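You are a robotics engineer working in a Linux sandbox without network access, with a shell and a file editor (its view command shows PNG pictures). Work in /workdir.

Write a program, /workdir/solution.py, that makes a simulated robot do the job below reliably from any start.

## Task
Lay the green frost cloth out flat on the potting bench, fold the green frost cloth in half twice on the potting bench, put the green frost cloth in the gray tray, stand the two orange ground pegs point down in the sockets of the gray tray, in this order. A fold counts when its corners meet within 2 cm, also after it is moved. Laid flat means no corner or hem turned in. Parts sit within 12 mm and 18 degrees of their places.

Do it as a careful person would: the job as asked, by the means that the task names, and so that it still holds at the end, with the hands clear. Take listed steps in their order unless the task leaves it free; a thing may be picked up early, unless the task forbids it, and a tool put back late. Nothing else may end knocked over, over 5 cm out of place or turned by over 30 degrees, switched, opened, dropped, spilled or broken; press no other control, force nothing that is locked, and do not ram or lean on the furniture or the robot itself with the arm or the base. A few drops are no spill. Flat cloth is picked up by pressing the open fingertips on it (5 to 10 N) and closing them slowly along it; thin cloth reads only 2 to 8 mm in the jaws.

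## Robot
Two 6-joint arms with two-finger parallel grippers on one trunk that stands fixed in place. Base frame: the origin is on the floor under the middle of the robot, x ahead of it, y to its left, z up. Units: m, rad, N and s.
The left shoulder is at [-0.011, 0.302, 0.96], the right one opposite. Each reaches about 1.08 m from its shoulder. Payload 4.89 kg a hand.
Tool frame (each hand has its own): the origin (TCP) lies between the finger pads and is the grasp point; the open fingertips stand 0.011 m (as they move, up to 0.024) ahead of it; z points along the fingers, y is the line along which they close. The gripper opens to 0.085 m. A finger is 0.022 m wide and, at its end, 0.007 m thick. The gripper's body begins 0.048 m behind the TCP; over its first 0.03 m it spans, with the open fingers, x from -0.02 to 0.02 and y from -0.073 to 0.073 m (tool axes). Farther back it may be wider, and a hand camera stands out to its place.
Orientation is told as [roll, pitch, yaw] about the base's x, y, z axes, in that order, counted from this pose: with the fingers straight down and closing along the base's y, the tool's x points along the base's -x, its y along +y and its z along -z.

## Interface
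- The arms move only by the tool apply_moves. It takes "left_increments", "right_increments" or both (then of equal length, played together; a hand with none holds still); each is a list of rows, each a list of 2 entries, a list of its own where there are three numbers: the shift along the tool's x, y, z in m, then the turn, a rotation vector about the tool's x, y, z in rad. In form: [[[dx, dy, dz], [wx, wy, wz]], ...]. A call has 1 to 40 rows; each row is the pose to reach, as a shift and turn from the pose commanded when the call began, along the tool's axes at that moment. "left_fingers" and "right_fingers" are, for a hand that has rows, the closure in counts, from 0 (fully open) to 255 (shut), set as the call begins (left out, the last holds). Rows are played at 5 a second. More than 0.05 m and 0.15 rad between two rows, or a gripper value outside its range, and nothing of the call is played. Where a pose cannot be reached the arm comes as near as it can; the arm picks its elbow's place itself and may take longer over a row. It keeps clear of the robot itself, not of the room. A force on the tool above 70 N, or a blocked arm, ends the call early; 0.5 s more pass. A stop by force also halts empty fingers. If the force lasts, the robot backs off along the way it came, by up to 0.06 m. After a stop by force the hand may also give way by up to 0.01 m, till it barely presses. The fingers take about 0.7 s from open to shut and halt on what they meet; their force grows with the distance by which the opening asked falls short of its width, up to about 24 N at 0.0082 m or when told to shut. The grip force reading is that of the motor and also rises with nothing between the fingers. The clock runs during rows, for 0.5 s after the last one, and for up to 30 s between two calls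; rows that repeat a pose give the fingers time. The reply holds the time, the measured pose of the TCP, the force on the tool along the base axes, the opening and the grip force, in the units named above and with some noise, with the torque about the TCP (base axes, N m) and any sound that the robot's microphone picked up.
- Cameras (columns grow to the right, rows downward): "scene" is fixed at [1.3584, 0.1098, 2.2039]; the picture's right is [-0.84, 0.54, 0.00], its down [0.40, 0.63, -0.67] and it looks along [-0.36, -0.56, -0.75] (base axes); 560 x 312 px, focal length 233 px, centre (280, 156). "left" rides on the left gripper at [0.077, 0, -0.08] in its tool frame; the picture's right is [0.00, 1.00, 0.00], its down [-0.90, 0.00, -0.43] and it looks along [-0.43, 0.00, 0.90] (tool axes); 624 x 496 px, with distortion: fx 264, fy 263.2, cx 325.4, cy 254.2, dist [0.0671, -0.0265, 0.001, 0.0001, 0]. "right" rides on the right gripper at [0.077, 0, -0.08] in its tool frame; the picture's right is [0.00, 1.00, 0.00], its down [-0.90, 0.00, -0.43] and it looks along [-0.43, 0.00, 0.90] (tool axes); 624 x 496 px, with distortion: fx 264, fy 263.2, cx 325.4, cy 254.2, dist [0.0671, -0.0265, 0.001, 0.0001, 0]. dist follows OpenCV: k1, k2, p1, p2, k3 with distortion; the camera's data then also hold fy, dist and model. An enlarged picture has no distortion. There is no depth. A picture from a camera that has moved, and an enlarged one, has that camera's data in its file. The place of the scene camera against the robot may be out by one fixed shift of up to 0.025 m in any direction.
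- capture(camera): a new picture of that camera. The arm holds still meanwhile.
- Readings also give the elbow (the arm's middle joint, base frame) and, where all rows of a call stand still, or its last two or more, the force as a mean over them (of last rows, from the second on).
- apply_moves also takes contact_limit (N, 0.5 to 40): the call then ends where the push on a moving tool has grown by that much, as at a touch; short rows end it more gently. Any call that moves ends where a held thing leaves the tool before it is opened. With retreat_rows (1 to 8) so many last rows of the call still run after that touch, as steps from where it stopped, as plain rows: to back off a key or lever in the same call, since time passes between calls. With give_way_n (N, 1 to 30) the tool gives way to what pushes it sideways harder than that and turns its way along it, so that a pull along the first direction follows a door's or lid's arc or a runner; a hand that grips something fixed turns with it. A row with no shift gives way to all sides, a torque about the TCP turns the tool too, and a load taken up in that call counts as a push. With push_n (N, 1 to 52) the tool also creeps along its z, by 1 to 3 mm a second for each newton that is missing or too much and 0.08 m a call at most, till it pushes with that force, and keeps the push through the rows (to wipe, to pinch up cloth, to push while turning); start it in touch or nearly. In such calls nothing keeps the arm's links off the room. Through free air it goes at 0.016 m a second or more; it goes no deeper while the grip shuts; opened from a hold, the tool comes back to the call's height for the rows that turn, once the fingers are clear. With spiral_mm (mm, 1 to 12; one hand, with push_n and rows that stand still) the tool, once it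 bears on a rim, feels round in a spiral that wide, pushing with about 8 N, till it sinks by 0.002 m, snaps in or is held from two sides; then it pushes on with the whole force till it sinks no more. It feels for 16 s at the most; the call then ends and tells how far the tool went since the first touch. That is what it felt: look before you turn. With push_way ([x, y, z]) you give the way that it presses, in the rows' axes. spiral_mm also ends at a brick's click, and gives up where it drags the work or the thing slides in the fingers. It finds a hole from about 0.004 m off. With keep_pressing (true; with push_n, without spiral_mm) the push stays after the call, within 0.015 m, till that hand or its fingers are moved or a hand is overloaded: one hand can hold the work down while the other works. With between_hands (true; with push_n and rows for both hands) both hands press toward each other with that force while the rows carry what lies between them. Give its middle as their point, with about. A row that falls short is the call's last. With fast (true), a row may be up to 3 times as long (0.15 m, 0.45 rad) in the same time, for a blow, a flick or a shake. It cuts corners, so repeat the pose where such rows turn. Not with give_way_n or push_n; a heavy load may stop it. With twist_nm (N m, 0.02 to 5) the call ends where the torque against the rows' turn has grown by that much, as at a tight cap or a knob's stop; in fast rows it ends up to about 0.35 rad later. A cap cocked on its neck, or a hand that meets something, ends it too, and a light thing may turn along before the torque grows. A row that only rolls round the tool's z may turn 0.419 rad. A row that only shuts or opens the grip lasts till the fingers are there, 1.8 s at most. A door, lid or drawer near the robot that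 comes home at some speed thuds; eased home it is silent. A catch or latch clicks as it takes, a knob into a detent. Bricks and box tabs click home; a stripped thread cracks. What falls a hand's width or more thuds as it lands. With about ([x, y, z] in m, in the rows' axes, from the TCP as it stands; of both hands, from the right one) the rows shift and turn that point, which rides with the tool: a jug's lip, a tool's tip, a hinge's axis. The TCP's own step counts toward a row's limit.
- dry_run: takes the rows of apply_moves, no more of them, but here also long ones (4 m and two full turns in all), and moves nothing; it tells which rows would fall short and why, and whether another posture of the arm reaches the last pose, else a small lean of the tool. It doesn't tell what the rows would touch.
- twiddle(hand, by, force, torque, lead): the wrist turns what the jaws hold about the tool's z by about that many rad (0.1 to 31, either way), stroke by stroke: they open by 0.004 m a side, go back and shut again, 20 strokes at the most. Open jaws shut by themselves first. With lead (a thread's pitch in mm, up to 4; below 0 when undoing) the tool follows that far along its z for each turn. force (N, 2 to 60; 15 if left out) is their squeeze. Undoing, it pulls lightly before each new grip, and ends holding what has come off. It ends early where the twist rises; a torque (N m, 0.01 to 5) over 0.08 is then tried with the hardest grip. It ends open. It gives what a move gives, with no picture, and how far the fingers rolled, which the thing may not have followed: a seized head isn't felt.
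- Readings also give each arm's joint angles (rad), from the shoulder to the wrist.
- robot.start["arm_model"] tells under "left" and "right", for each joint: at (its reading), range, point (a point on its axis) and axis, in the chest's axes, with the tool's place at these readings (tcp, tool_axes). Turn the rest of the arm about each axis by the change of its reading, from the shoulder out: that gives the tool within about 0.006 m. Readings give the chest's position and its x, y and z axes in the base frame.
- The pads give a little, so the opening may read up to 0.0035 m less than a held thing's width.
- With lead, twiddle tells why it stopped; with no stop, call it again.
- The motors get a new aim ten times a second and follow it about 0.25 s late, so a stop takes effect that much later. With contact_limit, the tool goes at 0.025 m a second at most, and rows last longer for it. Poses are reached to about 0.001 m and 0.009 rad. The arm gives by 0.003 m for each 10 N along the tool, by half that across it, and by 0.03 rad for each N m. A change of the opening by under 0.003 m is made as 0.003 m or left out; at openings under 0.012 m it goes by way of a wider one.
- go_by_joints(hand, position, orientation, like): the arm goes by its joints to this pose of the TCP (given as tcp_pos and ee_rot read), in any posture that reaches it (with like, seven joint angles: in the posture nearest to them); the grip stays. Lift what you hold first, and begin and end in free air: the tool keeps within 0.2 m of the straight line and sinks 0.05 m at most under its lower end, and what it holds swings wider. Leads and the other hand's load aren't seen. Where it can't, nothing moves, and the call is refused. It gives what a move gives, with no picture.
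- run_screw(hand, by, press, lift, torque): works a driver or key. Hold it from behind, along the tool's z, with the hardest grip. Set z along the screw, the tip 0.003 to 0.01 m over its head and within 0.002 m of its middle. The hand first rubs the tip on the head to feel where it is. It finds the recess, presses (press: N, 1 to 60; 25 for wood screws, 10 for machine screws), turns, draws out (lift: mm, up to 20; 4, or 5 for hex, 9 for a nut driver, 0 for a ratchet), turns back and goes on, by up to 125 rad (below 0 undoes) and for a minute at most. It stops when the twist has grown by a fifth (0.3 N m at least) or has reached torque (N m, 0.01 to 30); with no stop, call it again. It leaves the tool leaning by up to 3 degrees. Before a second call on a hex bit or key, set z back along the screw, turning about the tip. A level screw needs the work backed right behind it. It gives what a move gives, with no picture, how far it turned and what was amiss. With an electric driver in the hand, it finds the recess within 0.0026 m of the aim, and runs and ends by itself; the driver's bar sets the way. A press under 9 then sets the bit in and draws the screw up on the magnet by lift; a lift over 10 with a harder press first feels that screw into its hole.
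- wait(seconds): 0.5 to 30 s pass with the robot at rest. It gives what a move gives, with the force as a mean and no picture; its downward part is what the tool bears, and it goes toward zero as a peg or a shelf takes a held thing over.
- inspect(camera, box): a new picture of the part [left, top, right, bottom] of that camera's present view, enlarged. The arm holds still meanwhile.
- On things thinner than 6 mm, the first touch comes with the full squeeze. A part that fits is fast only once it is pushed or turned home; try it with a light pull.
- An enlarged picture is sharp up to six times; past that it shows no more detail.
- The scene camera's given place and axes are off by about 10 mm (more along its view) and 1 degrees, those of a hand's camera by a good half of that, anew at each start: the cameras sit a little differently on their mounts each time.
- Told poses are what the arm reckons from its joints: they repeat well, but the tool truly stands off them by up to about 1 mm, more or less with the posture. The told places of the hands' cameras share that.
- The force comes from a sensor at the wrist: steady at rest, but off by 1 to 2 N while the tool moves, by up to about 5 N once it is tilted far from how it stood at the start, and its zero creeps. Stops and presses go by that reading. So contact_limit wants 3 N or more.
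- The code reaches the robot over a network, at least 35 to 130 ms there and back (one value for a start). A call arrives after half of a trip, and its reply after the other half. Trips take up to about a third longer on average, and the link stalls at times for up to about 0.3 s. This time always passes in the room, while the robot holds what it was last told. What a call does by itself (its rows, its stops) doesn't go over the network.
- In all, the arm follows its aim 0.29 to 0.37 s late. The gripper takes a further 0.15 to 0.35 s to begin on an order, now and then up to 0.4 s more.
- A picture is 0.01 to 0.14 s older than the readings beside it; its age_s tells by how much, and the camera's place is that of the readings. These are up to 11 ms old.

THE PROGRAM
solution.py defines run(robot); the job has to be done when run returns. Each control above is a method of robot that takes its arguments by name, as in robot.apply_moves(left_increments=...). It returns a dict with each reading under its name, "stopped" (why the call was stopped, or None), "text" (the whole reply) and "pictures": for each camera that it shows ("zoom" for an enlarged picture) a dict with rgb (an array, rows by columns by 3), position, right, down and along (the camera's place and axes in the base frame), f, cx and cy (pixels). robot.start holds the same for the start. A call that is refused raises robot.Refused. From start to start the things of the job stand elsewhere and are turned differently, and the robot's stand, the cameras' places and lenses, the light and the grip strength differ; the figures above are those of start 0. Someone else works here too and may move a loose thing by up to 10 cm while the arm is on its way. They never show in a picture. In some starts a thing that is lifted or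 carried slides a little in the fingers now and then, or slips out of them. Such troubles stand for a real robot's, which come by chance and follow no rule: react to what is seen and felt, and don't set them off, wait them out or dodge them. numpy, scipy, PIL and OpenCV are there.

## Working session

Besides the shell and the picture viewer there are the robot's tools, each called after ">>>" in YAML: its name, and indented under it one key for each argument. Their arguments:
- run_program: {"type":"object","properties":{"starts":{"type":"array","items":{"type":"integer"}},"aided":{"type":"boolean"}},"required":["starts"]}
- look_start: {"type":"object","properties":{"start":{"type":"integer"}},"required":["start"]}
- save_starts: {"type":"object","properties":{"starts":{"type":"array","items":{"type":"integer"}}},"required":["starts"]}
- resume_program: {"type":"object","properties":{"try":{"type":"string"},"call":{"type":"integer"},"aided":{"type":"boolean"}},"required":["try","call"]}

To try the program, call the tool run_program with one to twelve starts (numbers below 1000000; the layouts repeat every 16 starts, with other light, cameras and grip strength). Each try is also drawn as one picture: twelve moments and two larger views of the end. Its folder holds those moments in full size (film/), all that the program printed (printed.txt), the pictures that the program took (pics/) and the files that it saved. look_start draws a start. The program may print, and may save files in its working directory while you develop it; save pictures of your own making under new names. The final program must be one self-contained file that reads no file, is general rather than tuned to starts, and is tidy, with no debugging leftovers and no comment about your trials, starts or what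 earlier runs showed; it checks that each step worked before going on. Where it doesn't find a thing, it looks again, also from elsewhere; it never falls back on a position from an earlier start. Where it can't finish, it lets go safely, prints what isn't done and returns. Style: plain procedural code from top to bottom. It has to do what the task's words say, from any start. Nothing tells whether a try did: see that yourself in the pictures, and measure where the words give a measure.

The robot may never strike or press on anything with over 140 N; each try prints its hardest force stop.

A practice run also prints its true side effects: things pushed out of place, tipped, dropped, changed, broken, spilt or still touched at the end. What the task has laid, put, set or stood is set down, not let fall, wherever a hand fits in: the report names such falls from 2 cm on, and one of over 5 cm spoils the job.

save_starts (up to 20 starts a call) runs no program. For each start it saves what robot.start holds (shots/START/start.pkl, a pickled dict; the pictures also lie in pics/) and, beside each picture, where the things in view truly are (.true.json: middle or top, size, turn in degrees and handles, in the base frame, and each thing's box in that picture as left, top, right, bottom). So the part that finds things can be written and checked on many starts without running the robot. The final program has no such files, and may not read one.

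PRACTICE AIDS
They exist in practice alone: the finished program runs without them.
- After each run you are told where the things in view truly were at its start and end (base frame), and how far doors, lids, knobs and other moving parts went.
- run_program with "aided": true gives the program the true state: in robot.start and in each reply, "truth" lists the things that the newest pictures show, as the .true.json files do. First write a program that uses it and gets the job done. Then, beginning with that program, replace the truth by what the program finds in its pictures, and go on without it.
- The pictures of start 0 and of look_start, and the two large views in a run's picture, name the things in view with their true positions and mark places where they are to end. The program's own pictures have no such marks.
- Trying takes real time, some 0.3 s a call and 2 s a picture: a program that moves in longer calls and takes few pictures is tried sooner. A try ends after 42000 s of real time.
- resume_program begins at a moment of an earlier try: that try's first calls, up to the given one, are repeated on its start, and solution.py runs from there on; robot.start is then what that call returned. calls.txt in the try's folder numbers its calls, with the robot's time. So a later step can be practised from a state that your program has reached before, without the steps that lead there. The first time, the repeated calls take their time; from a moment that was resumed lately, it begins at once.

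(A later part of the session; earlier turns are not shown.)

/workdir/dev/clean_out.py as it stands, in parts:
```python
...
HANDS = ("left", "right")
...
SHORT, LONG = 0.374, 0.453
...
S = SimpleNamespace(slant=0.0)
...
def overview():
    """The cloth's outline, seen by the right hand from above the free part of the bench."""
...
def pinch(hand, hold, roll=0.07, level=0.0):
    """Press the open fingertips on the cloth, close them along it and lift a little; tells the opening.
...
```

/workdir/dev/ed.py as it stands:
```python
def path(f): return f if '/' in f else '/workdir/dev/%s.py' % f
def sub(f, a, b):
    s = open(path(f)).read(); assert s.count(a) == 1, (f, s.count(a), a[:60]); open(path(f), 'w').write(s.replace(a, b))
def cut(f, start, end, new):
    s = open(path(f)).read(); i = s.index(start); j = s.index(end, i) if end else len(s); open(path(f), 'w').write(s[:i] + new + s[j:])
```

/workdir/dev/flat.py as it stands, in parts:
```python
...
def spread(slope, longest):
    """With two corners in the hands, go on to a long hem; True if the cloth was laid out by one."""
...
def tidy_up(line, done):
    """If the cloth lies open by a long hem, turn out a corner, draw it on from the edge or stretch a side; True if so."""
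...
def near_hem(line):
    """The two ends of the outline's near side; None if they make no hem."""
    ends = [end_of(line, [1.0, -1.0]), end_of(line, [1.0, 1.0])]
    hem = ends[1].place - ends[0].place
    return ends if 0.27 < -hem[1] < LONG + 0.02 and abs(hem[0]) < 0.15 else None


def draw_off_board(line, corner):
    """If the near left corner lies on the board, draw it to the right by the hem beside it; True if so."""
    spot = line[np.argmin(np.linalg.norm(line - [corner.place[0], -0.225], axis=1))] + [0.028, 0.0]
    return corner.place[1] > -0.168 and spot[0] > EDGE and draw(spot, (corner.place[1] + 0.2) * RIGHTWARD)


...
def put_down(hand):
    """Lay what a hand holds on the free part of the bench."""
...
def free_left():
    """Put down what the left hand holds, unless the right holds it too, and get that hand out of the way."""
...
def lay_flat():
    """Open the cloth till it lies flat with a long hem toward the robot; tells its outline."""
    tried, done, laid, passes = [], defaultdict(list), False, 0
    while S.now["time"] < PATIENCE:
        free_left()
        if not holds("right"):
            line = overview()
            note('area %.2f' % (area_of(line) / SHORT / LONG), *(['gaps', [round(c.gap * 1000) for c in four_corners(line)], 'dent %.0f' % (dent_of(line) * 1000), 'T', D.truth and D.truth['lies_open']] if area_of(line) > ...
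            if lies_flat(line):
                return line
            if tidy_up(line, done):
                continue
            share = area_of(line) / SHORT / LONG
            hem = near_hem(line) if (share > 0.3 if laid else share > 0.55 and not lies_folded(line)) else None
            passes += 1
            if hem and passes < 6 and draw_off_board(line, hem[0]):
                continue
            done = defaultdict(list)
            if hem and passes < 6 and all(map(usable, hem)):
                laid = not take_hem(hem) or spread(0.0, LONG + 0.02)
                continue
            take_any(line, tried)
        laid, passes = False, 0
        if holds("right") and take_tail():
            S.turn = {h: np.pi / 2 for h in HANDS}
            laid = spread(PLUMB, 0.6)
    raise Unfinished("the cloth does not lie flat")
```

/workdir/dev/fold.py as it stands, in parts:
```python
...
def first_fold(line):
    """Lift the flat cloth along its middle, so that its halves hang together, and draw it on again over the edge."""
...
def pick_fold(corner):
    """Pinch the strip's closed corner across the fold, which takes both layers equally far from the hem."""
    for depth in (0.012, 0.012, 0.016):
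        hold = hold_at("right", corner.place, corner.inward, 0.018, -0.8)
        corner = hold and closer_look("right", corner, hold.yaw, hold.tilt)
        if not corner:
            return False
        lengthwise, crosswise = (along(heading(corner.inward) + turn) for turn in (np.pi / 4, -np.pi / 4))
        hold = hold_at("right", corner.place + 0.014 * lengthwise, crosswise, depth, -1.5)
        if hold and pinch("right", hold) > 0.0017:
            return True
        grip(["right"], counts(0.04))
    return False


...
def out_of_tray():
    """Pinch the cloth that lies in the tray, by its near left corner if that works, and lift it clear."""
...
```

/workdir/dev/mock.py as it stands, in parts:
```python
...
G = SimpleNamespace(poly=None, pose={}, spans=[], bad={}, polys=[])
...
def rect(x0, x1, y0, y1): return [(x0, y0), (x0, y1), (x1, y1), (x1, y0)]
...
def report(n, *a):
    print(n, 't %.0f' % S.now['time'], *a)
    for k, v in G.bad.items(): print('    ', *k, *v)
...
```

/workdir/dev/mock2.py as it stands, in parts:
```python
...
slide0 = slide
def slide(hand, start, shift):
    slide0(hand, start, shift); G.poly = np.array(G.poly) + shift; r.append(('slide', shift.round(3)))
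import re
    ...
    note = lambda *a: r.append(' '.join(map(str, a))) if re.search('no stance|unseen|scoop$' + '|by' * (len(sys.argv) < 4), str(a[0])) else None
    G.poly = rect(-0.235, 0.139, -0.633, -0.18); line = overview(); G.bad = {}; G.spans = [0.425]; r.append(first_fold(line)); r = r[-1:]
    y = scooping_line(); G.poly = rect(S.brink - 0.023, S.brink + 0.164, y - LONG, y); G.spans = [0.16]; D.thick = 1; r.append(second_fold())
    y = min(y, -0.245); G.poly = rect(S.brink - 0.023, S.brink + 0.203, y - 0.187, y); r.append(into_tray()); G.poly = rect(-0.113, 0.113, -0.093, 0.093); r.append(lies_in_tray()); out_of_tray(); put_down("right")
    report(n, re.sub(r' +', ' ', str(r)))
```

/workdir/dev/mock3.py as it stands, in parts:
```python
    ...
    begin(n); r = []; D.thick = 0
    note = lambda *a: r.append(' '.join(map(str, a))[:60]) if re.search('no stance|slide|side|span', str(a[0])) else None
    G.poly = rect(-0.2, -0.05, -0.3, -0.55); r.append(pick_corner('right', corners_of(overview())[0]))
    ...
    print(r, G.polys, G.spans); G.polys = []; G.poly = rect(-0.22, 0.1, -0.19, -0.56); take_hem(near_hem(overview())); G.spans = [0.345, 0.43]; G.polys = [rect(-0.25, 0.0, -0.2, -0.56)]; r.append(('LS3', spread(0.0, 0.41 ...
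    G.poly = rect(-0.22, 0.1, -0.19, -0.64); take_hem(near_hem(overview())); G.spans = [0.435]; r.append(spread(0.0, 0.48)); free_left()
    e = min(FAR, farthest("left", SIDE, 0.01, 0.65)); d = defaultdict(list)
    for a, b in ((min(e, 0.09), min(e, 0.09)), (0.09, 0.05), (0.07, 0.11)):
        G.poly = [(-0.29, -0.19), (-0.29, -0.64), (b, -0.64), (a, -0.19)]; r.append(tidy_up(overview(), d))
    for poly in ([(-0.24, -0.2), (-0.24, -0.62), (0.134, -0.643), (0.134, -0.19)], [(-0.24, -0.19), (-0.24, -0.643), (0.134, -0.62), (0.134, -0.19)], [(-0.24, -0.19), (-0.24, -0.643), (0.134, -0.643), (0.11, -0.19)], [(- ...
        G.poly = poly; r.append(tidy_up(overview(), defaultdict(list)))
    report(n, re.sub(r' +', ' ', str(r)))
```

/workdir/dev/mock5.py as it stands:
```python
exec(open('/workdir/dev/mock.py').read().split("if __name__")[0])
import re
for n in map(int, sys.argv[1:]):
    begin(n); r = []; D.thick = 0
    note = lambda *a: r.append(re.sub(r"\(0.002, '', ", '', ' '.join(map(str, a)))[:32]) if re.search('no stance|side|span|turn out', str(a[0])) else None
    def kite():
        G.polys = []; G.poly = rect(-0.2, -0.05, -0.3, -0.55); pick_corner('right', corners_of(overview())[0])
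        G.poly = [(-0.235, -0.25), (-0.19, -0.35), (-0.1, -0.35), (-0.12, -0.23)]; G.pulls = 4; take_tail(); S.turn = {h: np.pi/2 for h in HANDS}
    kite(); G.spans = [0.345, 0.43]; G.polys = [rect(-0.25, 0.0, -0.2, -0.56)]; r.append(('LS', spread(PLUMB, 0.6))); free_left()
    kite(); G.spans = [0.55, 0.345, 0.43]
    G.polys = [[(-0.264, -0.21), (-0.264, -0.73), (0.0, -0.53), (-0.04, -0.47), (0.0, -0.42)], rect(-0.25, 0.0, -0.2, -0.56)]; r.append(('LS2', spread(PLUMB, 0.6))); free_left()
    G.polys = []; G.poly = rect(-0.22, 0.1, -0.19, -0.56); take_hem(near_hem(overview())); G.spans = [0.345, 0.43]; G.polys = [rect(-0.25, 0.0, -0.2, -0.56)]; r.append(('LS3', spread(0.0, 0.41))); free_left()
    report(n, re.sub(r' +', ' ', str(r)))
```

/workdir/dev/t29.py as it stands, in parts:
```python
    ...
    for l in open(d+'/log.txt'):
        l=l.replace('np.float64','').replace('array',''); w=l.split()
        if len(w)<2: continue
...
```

>>> resume_program:
  try: "105_start58"
  call: 314
  aided: true

```text
start 58: the program ran to its end; ended at 647 s after 10 calls; force stops 0; side effects: frost cloth is still touched; picture: runs/107_start58/film.png
truly, at the start (base frame, m): green frost cloth middle [0.573, -0.053, 0.821], its own corners [[0.549, 0.065, 0.801], [0.452, -0.025, 0.818], [0.618, -0.193, 0.809], [0.622, -0.045, 0.819]], 26% lying open; potting bench top [0.96, 0.51, 0.8], turned -90.0 degrees; gray tray top [0.714, 0.35, 0.817], turned -90.0 degrees; orange ground peg middle [0.487, 0.418, 0.82], turned 180.0 degrees; orange ground peg middle [0.487, 0.282, 0.82], turned 0.0 degrees; frost kit board middle [0.662, 0.35, 0.806], turned -90.0 degrees; gray tray middle [0.701, 0.35, 0.838], turned -90.0 degrees; small spray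 bottle trigger middle [0.78, -0.464, 0.98], turned to -0.0 degrees (shut 0.0, open 20.0); small spray bottle middle [0.77, -0.435, 0.912], turned 110.0 degrees
truly, at the end (base frame, m): green frost cloth middle [0.503, -0.076, 0.807], its own corners [[0.43, -0.306, 0.803], [0.428, -0.308, 0.801], [0.413, 0.132, 0.832], [0.411, 0.128, 0.833]], 49% lying open; gray tray top [0.714, 0.35, 0.817], turned -90.0 degrees; orange ground peg middle [0.487, 0.418, 0.82], turned 180.0 degrees; orange ground peg middle [0.487, 0.282, 0.82], turned 0.0 degrees; frost kit board middle [0.662, 0.35, 0.806], turned -90.0 degrees; gray tray middle [0.701, 0.35, 0.838], turned -90.0 degrees; barbed cap middle [0.582, 0.03, 0.531], turned -90.0 degrees; barbed cap middle [0.582, -0.028, 0.531], turned -90.0 degrees; inlet strainer middle [0.595, 0.285, 0.522], turned -90.0 degrees; drip parts board middle [0.675, 0.06, 0.509], turned -90.0 degrees; brass hose fitting middle [0.6, 0.36, 0.537], turned -90.0 degrees; barbed cap middle [0.582, -0.086, 0.531], turned -90.0 degrees; barbed cap middle [0.582, -0.144, 0.531], turned -90.0 degrees
truly, parts that move: small spray bottle trigger turns from 0 (shut) to 20 (open) degrees: -0 at the start, -0 to -0 on the way, -0 at the end
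V 0.016 0.035 opening 0.0027 0.0027 ['p4', 'p8'] [-0.142 -0.216] [-0.126 -0.203]
```

```bash
cd /workdir; python3 - <<'E'
import sys; sys.path.insert(0,'dev')
from ed import *
sub('fold', "    for depth in (0.012, 0.012, 0.016):\n", "    for depth, roll in ((0.012, 0.04), (0.016, 0.025), (0.018, 0.06)):\n")
sub('fold', 'pinch("right", hold) > 0.0017', 'pinch("right", hold, roll) > 0.0017')
s=open('dev/mock2.py').read()
s=s.replace("    slide0(hand, start, shift); G.poly = np.array(G.poly) + shift; r.append(('slide', shift.round(3)))", "    ok = slide0(hand, start, shift); r.append(('slide', ok, start.round(2).tolist(), shift.round(3).tolist()))\n    if ok: G.poly = np.array(G.poly) + shift * np.array([[0.3], [1], [1], [0.3]]); G.poly[:, 0] = np.maximum(G.poly[:, 0], -0.288)\n    return ok")
s=s.replace("r.append(first_fold(line)); r = r[-1:]", "r.append(first_fold(line))").replace("out_of_tray(); put_down(\"right\")", "")
open('dev/mock2.py','w').write(s)
s=open('dev/mock3.py').read().split('\n')
s=[l for l in s if "'LS" not in l and "G.spans = [0.345, 0.43]" not in l and "[0.55, 0.345, 0.43]" not in l]
s='\n'.join(s).replace("'no stance|slide|side|span'", "'no stance|slide'").replace("    report(n,", "    for y in (-0.16, -0.12):\n        G.poly = rect(-0.22, 0.1, y, y - 0.45); line = overview(); r.append(('off', draw_off_board(line, near_hem(line)[0]))); free_left()\n    report(n,").replace("r.append(tidy_up(overview(), defaultdict(list)))", "r.append(tidy_up(overview(), defaultdict(list))); free_left()").replace("r.append(tidy_up(overview(), d))", "r.append(tidy_up(overview(), d)); free_left()").replace("spread(0.0, 0.48)", "spread(0.0, LONG + 0.02)").replace("r.append(' '.join(map(str, a))[:60])", "r.append(max(HANDS, key=lambda h: -S.aim[h][2])[0] + str(a[1].round(2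)))")
open('dev/mock3.py','w').write(s)
E
(python3 dev/mock2.py 0 1 9 5; python3 dev/mock5.py 0 1 9 11 10 | sed -E "s/'span[^']*', //g") > /tmp/m3a.txt 2>&1 &  python3 dev/mock3.py 0 1 7 9 10 11 15 > /tmp/m3c.txt 2>&1 & wait; cat /tmp/m3a.txt /tmp/m3c.txt | sed 's/np.float64//g; s/np.True_/T/g; s/True/T/g' | cut -c1-480
```

```text
0 t 205 [('slide', T, [-0.21, -0.32], [-0.054, 0.0]), ('r', (-1.6), (0.0), [-0.06, -0.62]), ('l', (1.6), (-0.4), [-0.1, -0.2]), T, ' scoop left [-0.291 -0.22 ] beyond 0.015 0.9 0.0 1.0', ('r', (-1.6), (0.0), [-0.13, -0.22]), T, ' scoop right [-0.291 -0.265] beyond 0.015 0.9 0.0 1.0', T, T]
1 t 280 [('slide', False, [-0.21, -0.32], [-0.054, 0.0]), ('slide', T, [-0.21, -0.28], [-0.054, 0.0]), ('slide', False, [-0.22, -0.32], [-0.05, 0.0]), ('slide', T, [-0.22, -0.28], [-0.05, 0.0]), ('slide', False, [-0.22, -0.32], [-0.038, 0.0]), ('slide', T, [-0.22, -0.28], [-0.038, 0.0]), ('r', (-1.6), (0.0), [-0.09, -0.62]), ('l', (1.6), (-0.3), [-0.19, -0.2]), T, ' scoop left [-0.291 -0.22 ] beyond 0.015 0.9 0.0 1.0', ('r', (-1.6), (0.0), [-0.13, -0.22]), T, ' scoop right [-
     arms park<take_middles 0.002 [[-0.23, -0.28, 0.2], [-0.15, -0.8, 0.36]]
     strain left lead<second_fold 0.0 [[-0.05, -0.25, 0.25], [-0.02, -0.43, 0.26]]
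9 t 268 [('slide', T, [-0.21, -0.32], [-0.054, 0.0]), ('slide', T, [-0.22, -0.32], [-0.05, 0.0]), ('slide', T, [-0.22, -0.32], [-0.028, 0.0]), ('r', (-1.6), (0.0), [-0.09, -0.62]), ('l', (1.6), (-0.1), [-0.18, -0.2]), T, ' scoop left [-0.291 -0.22 ] beyond 0.015 0.9 0.0 1.0', ('r', (-1.6), (0.0), [-0.13, -0.22]), T, ' scoop right [-0.291 -0.265] beyond 0.015 0.9 0.0 1.0', T, T]
     arms park<take_middles 0.011 [[-0.23, -0.32, 0.2], [-0.15, -0.8, 0.36]]
     arms first_fold 0.004 [[-0.31, -0.22, 0.21], [-0.3, -0.67, 0.21]]
5 t 178 [('r', (-1.6), (0.0), [-0.05, -0.62]), ('l', (1.6), (-0.1), [-0.05, -0.2]), T, ' scoop left [-0.291 -0.22 ] beyond 0.015 0.9 0.0 1.0', ('r', (-1.6), (0.0), [-0.13, -0.22]), T, ' scoop left [-0.291 -0.265] beyond 0.015 0.9 0.0 1.0', T, T]
0 t 321 [('LS', T), ('LS2', T), 'side [-0.251 -0.199] 1.0', ('LS3', T)]
     arms closer_look<pick_corner 0.026 [[-0.05, -0.2, 0.27], [-0.19, -0.28, 0.23]]
1 t 356 [('LS', T), ('LS2', T), 'side [-0.251 -0.199] 1.0', ('LS3', T)]
     arms long_side<spread 0.013 [[-0.31, -0.26, 0.41], [-0.31, -0.64, 0.4]]
     arms closer_look<pick_corner 0.021 [[-0.08, -0.21, 0.28], [-0.15, -0.32, 0.24]]
9 t 353 [('LS', T), ('LS2', T), 'side [-0.251 -0.199] 1.0', ('LS3', T)]
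     arms long_side<spread 0.02 [[-0.31, -0.26, 0.41], [-0.31, -0.63, 0.41]]
     arms closer_look<pick_corner 0.012 [[-0.05, -0.21, 0.26], [-0.15, -0.32, 0.24]]
     arms pinch<pick_corner 0.003 [[-0.05, -0.21, 0.26], [-0.24, -0.22, 0.1]]
11 t 369 [('LS', T), ('LS2', T), 'side [-0.251 -0.199] 1.0', ('LS3', T)]
10 t 338 [('LS', T), ('LS2', T), 'side [-0.251 -0.199] 1.0', ('LS3', T)]
0 t 314 [T, T, T, T, 'r[-0.03 -0.27]', T, 'r[ 0.03 -0.56]', T, 'r[ 0.05 -0.27]', T, 'r[-0.21 -0.59]', T, 'r[ 0.1 -0.59]', T, 'r[ 0.08 -0.22]', T, 'r[ 0.08 -0.62]', T, 'r[-0.19 -0.22]', ('off', T), 'r[-0.19 -0.22]', ('off', T)]
1 t 361 [T, T, T, T, 'r[-0.09 -0.27]', T, 'r[ 0.03 -0.56]', T, 'r[ 0.05 -0.27]', T, T, 'r[ 0.1 -0.59]', T, 'r[ 0.08 -0.22]', T, 'r[ 0.08 -0.62]', T, 'l[-0.19 -0.22]', ('off', T), 'l[-0.19 -0.22]', ('off', T)]
     strain right press<slide 0.003 [[-0.45, 0.51, 0.36], [0.09, -0.61, 0.01]]
     arms put_down<free_left 0.004 [[-0.18, -0.24, 0.42], [-0.15, -0.8, 0.36]]
7 t 341 [T, T, T, T, 'r[ 0.06 -0.27]', T, 'r[ 0.03 -0.56]', T, 'r[ 0.05 -0.27]', T, 'l[-0.21 -0.59]', T, 'r[ 0.1 -0.59]', T, 'r[ 0.08 -0.22]', T, 'r[ 0.08 -0.62]', T, 'r[-0.19 -0.22]', ('off', T), 'r[-0.19 -0.22]', ('off', T)]
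9 t 354 [T, T, T, T, 'r[-0.07 -0.27]', T, 'r[ 0.03 -0.56]', T, 'r[ 0.05 -0.27]', T, T, 'r[ 0.1 -0.59]', T, 'r[ 0.08 -0.22]', T, 'r[ 0.08 -0.62]', T, 'l[-0.19 -0.22]', ('off', T), 'l[-0.19 -0.22]', ('off', T)]
     strain right press<slide 0.003 [[-0.45, 0.41, 0.36], [0.09, -0.61, 0.01]]
10 t 354 [T, T, T, T, 'r[ 0.06 -0.27]', T, 'r[ 0.03 -0.56]', T, 'r[ 0.05 -0.27]', T, 'l[-0.21 -0.59]', T, 'r[ 0.1 -0.59]', T, 'r[ 0.08 -0.22]', T, 'r[ 0.08 -0.62]', T, 'r[-0.19 -0.22]', ('off', T), 'r[-0.19 -0.22]', ('off', T)]
     strain right comb<spread 0.013 [[0.11, -0.2, 0.05], [0.11, -0.61, 0.05]]
     strain right let_go<spread 0.007 [[0.12, -0.2, 0.06], [0.12, -0.61, 0.06]]
     strain right press<slide 0.002 [[-0.45, 0.49, 0.36], [0.03, -0.56, 0.01]]
11 t 388 [T, T, T, T, 'r[ 0.06 -0.27]', T, 'l[ 0.03 -0.56]', T, 'r[ 0.05 -0.27]', T, 'l[-0.21 -0.59]', T, 'r[ 0.1 -0.59]', T, 'r[ 0.08 -0.22]', T, 'r[ 0.08 -0.62]', T, 'r[-0.19 -0.22]', ('off', T), 'r[-0.19 -0.22]', ('off', T)]
     strain right comb<spread 0.006 [[0.11, -0.2, 0.05], [0.11, -0.61, 0.05]]
     strain right let_go<spread 0.003 [[0.12, -0.2, 0.06], [0.12, -0.61, 0.06]]
     arms put_down<free_left 0.029 [[-0.21, -0.6, 0.3], [-0.13, -0.8, 0.36]]
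     strain right press<slide 0.001 [[-0.3, 0.54, 0.36], [0.08, -0.61, 0.01]]
15 t 357 [T, T, T, T, 'r[ 0.06 -0.27]', T, 'r[ 0.03 -0.56]', T, 'r[ 0.05 -0.27]', T, 'l[-0.21 -0.59]', T, 'r[ 0.1 -0.59]', T, 'r[ 0.08 -0.22]', T, 'r[ 0.08 -0.62]', T, 'r[-0.19 -0.22]', ('off', T), 'r[-0.19 -0.22]', ('off', T)]
```

```bash
cd /workdir; ls dev; wc -l dev/core.py dev/flat.py dev/fold.py dev/pegs.py dev/final.py dev/main.py dev/dbg.py; cat dev/final.py; cat dev/main.py; cat dev/clean.py; cat dev/mk.sh
```

```text
cal
cal.py
clean.py
clean_out.py
core.py
core_083.py
core_089.py
core_091.py
core_104.py
dbg.py
e1.py
e10.py
e2.py
e3.py
e4.py
e5.py
e6.py
e7.py
e8.py
e9.py
ed.py
exp.txt
final.py
flat.py
flat_083.py
flat_089.py
flat_091.py
flat_104.py
flat_old.py
fold.py
fold_075.py
fold_077.py
fold_078.py
fold_083.py
fold_089.py
fold_091.py
fold_104.py
fold_1h.py
fold_dir.py
fold_old.py
fold_rev.py
geo.py
kin.py
l.sh
left.png
lib0.py
lib1.py
m.png
main.py
main_089.py
main_dir.py
mk.sh
mock.py
mock2.py
mock3.py
mock4.py
mock5.py
montage.py
pegs.py
pegs_089.py
pf.py
pic.py
plan.txt
right.png
s.sh
scene.png
show.py
t1.py
t10.py
t11.py
t12.py
t13.py
t14.py
t15.py
t16.py
t17.py
t18.py
t19.py
t2.py
t20.py
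t21.py
t22.py
t23.py
t24.py
t25.py
t26.py
t27.py
t28.py
t29.py
t3.py
t4.py
t5.py
t6.py
t7.py
t8.py
t9.py
tips.py
v.sh
variants.txt
x1.py
x10.py
x11.py
x12.py
x13.py
x14.py
x15.py
x16.py
x17.py
x18.py
x19.py
x2.py
x20.py
x21.py
x22.py
x23.py
x24.py
x25.py
x26.py
x27.py
x28.py
x29.py
x3.py
x30.py
x31.py
x4.py
x5.py
x6.py
x7.py
x8.py
x9.py
  678 dev/core.py
  473 dev/flat.py
  307 dev/fold.py
  195 dev/pegs.py
   26 dev/final.py
   26 dev/main.py
   94 dev/dbg.py
 1799 total


# ----------------------------------------------------------------- the job

def stow_cloth():
    """Lay the cloth flat, fold it twice and put it in the tray; a step that fails its check begins the whole anew."""
    while True:
        if first_fold(lay_flat()) and second_fold() and into_tray():
            if lies_in_tray():
                return
            out_of_tray()


def run(robot):
    undone = ["laying the cloth flat, folding it and putting it in the tray", "standing the pegs"]
    try:
        wake(robot)
        survey()
        stow_cloth()
        undone.pop(0)
        stand_pegs()
    except (Unfinished, robot.Refused) as trouble:
        free_left()
        if holds("right"):
            put_down("right")
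        print(f"Stopped, as {trouble}. Not done: {'; '.join(undone)}.")


def run(robot):
    global PATIENCE
    boot(robot); PATIENCE = 1e4; END = 1350
    global lay_flat
    try:
        while True:
            PATIENCE = END; line = lay_flat(); PATIENCE = 1e4
            boxed('FLAT', line)
            ok = first_fold(line) and second_fold() and into_tray()
            note('RESULT', ok)
            if ok:
                good = lies_in_tray(); note('VERDICT', good)
                if S.now['time'] > END - 330:
                    break
                out_of_tray()
    except Unfinished as e:
        note('UNFINISHED', e)
        free_left()
        if holds("right"):
            put_down("right")
    try:
        stand_pegs(); note('PEGS')
    except Unfinished as e:
        note('UNFINISHED', e)
"""Build the final program: core + flat + fold + pegs + final, with the development hooks cut out."""
import ast, builtins, re, sys
DEBUG = set('note shown scene scene2 keep pairs near inhand look oblique boxed spread_of dump truth peek'.split())
text = ''.join(open('/workdir/dev/%s.py' % f).read() for f in 'core flat fold pegs final'.split())
def debug(node):
    if not isinstance(node, (ast.Expr, ast.Assign)): return False
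    src = ast.unparse(node)
    if re.match(r'D\.', src): return True
    if isinstance(node, ast.Expr):
        v = node.value.values[-1] if isinstance(node.value, ast.BoolOp) else node.value
        return isinstance(v, ast.Call) and isinstance(v.func, ast.Name) and v.func.id in DEBUG
    return False
lines = text.split('\n')
for n in sorted((n for n in ast.walk(ast.parse(text)) if debug(n)), key=lambda n: (-n.lineno, -n.col_offset)):
    assert n.lineno == n.end_lineno
    l = lines[n.lineno - 1]; a, b = l[:n.col_offset], l[n.end_col_offset:]
    if a.rstrip().endswith(';'): l = a.rstrip()[:-1] + b
    elif b.lstrip().startswith(';'): l = a + b.lstrip()[1:].lstrip()
    else: l = a + b
    lines[n.lineno - 1] = l if l.strip() else None
out = '\n'.join(l for l in lines if l is not None)
tree = ast.parse(out)
top = {n.name for n in tree.body if isinstance(n, (ast.FunctionDef, ast.ClassDef))}
top |= {t.id for n in tree.body if isinstance(n, ast.Assign) for t in ast.walk(n) if isinstance(t, ast.Name) and isinstance(t.ctx, ast.Store)}
top |= {(a.asname or a.name) for n in tree.body if isinstance(n, (ast.Import, ast.ImportFrom)) for a in n.names}
used = {n.id for n in ast.walk(tree) if isinstance(n, ast.Name) and isinstance(n.ctx, ast.Load)}
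print('unused:', sorted(top - used - {'run'}))
for f in tree.body:
    if isinstance(f, ast.FunctionDef):
        stored = {n.id for n in ast.walk(f) if isinstance(n, ast.Name) and isinstance(n.ctx, ast.Store)}
        local = stored | {n.arg for n in ast.walk(f) if isinstance(n, ast.arg)} | {n.name for n in ast.walk(f) if isinstance(n, (ast.FunctionDef, ast.ExceptHandler))}
        loads = {n.id for n in ast.walk(f) if isinstance(n, ast.Name) and isinstance(n.ctx, ast.Load)}
        bad = loads - local - top - set(dir(builtins)); idle = local - loads - {'_', f.name}
        if bad or idle: print(f.name, 'undefined', bad, 'idle', idle)
print(len(out.split('\n')), 'lines; longest', max(map(len, out.split('\n'))))
open(sys.argv[1] if len(sys.argv) > 1 else '/workdir/dev/clean_out.py', 'w').write(out)
#!/bin/sh
cd /workdir; cat dev/core.py dev/dbg.py $(for x in "$@"; do echo dev/$x.py; done) > solution.py; python3 -m py_compile solution.py
```

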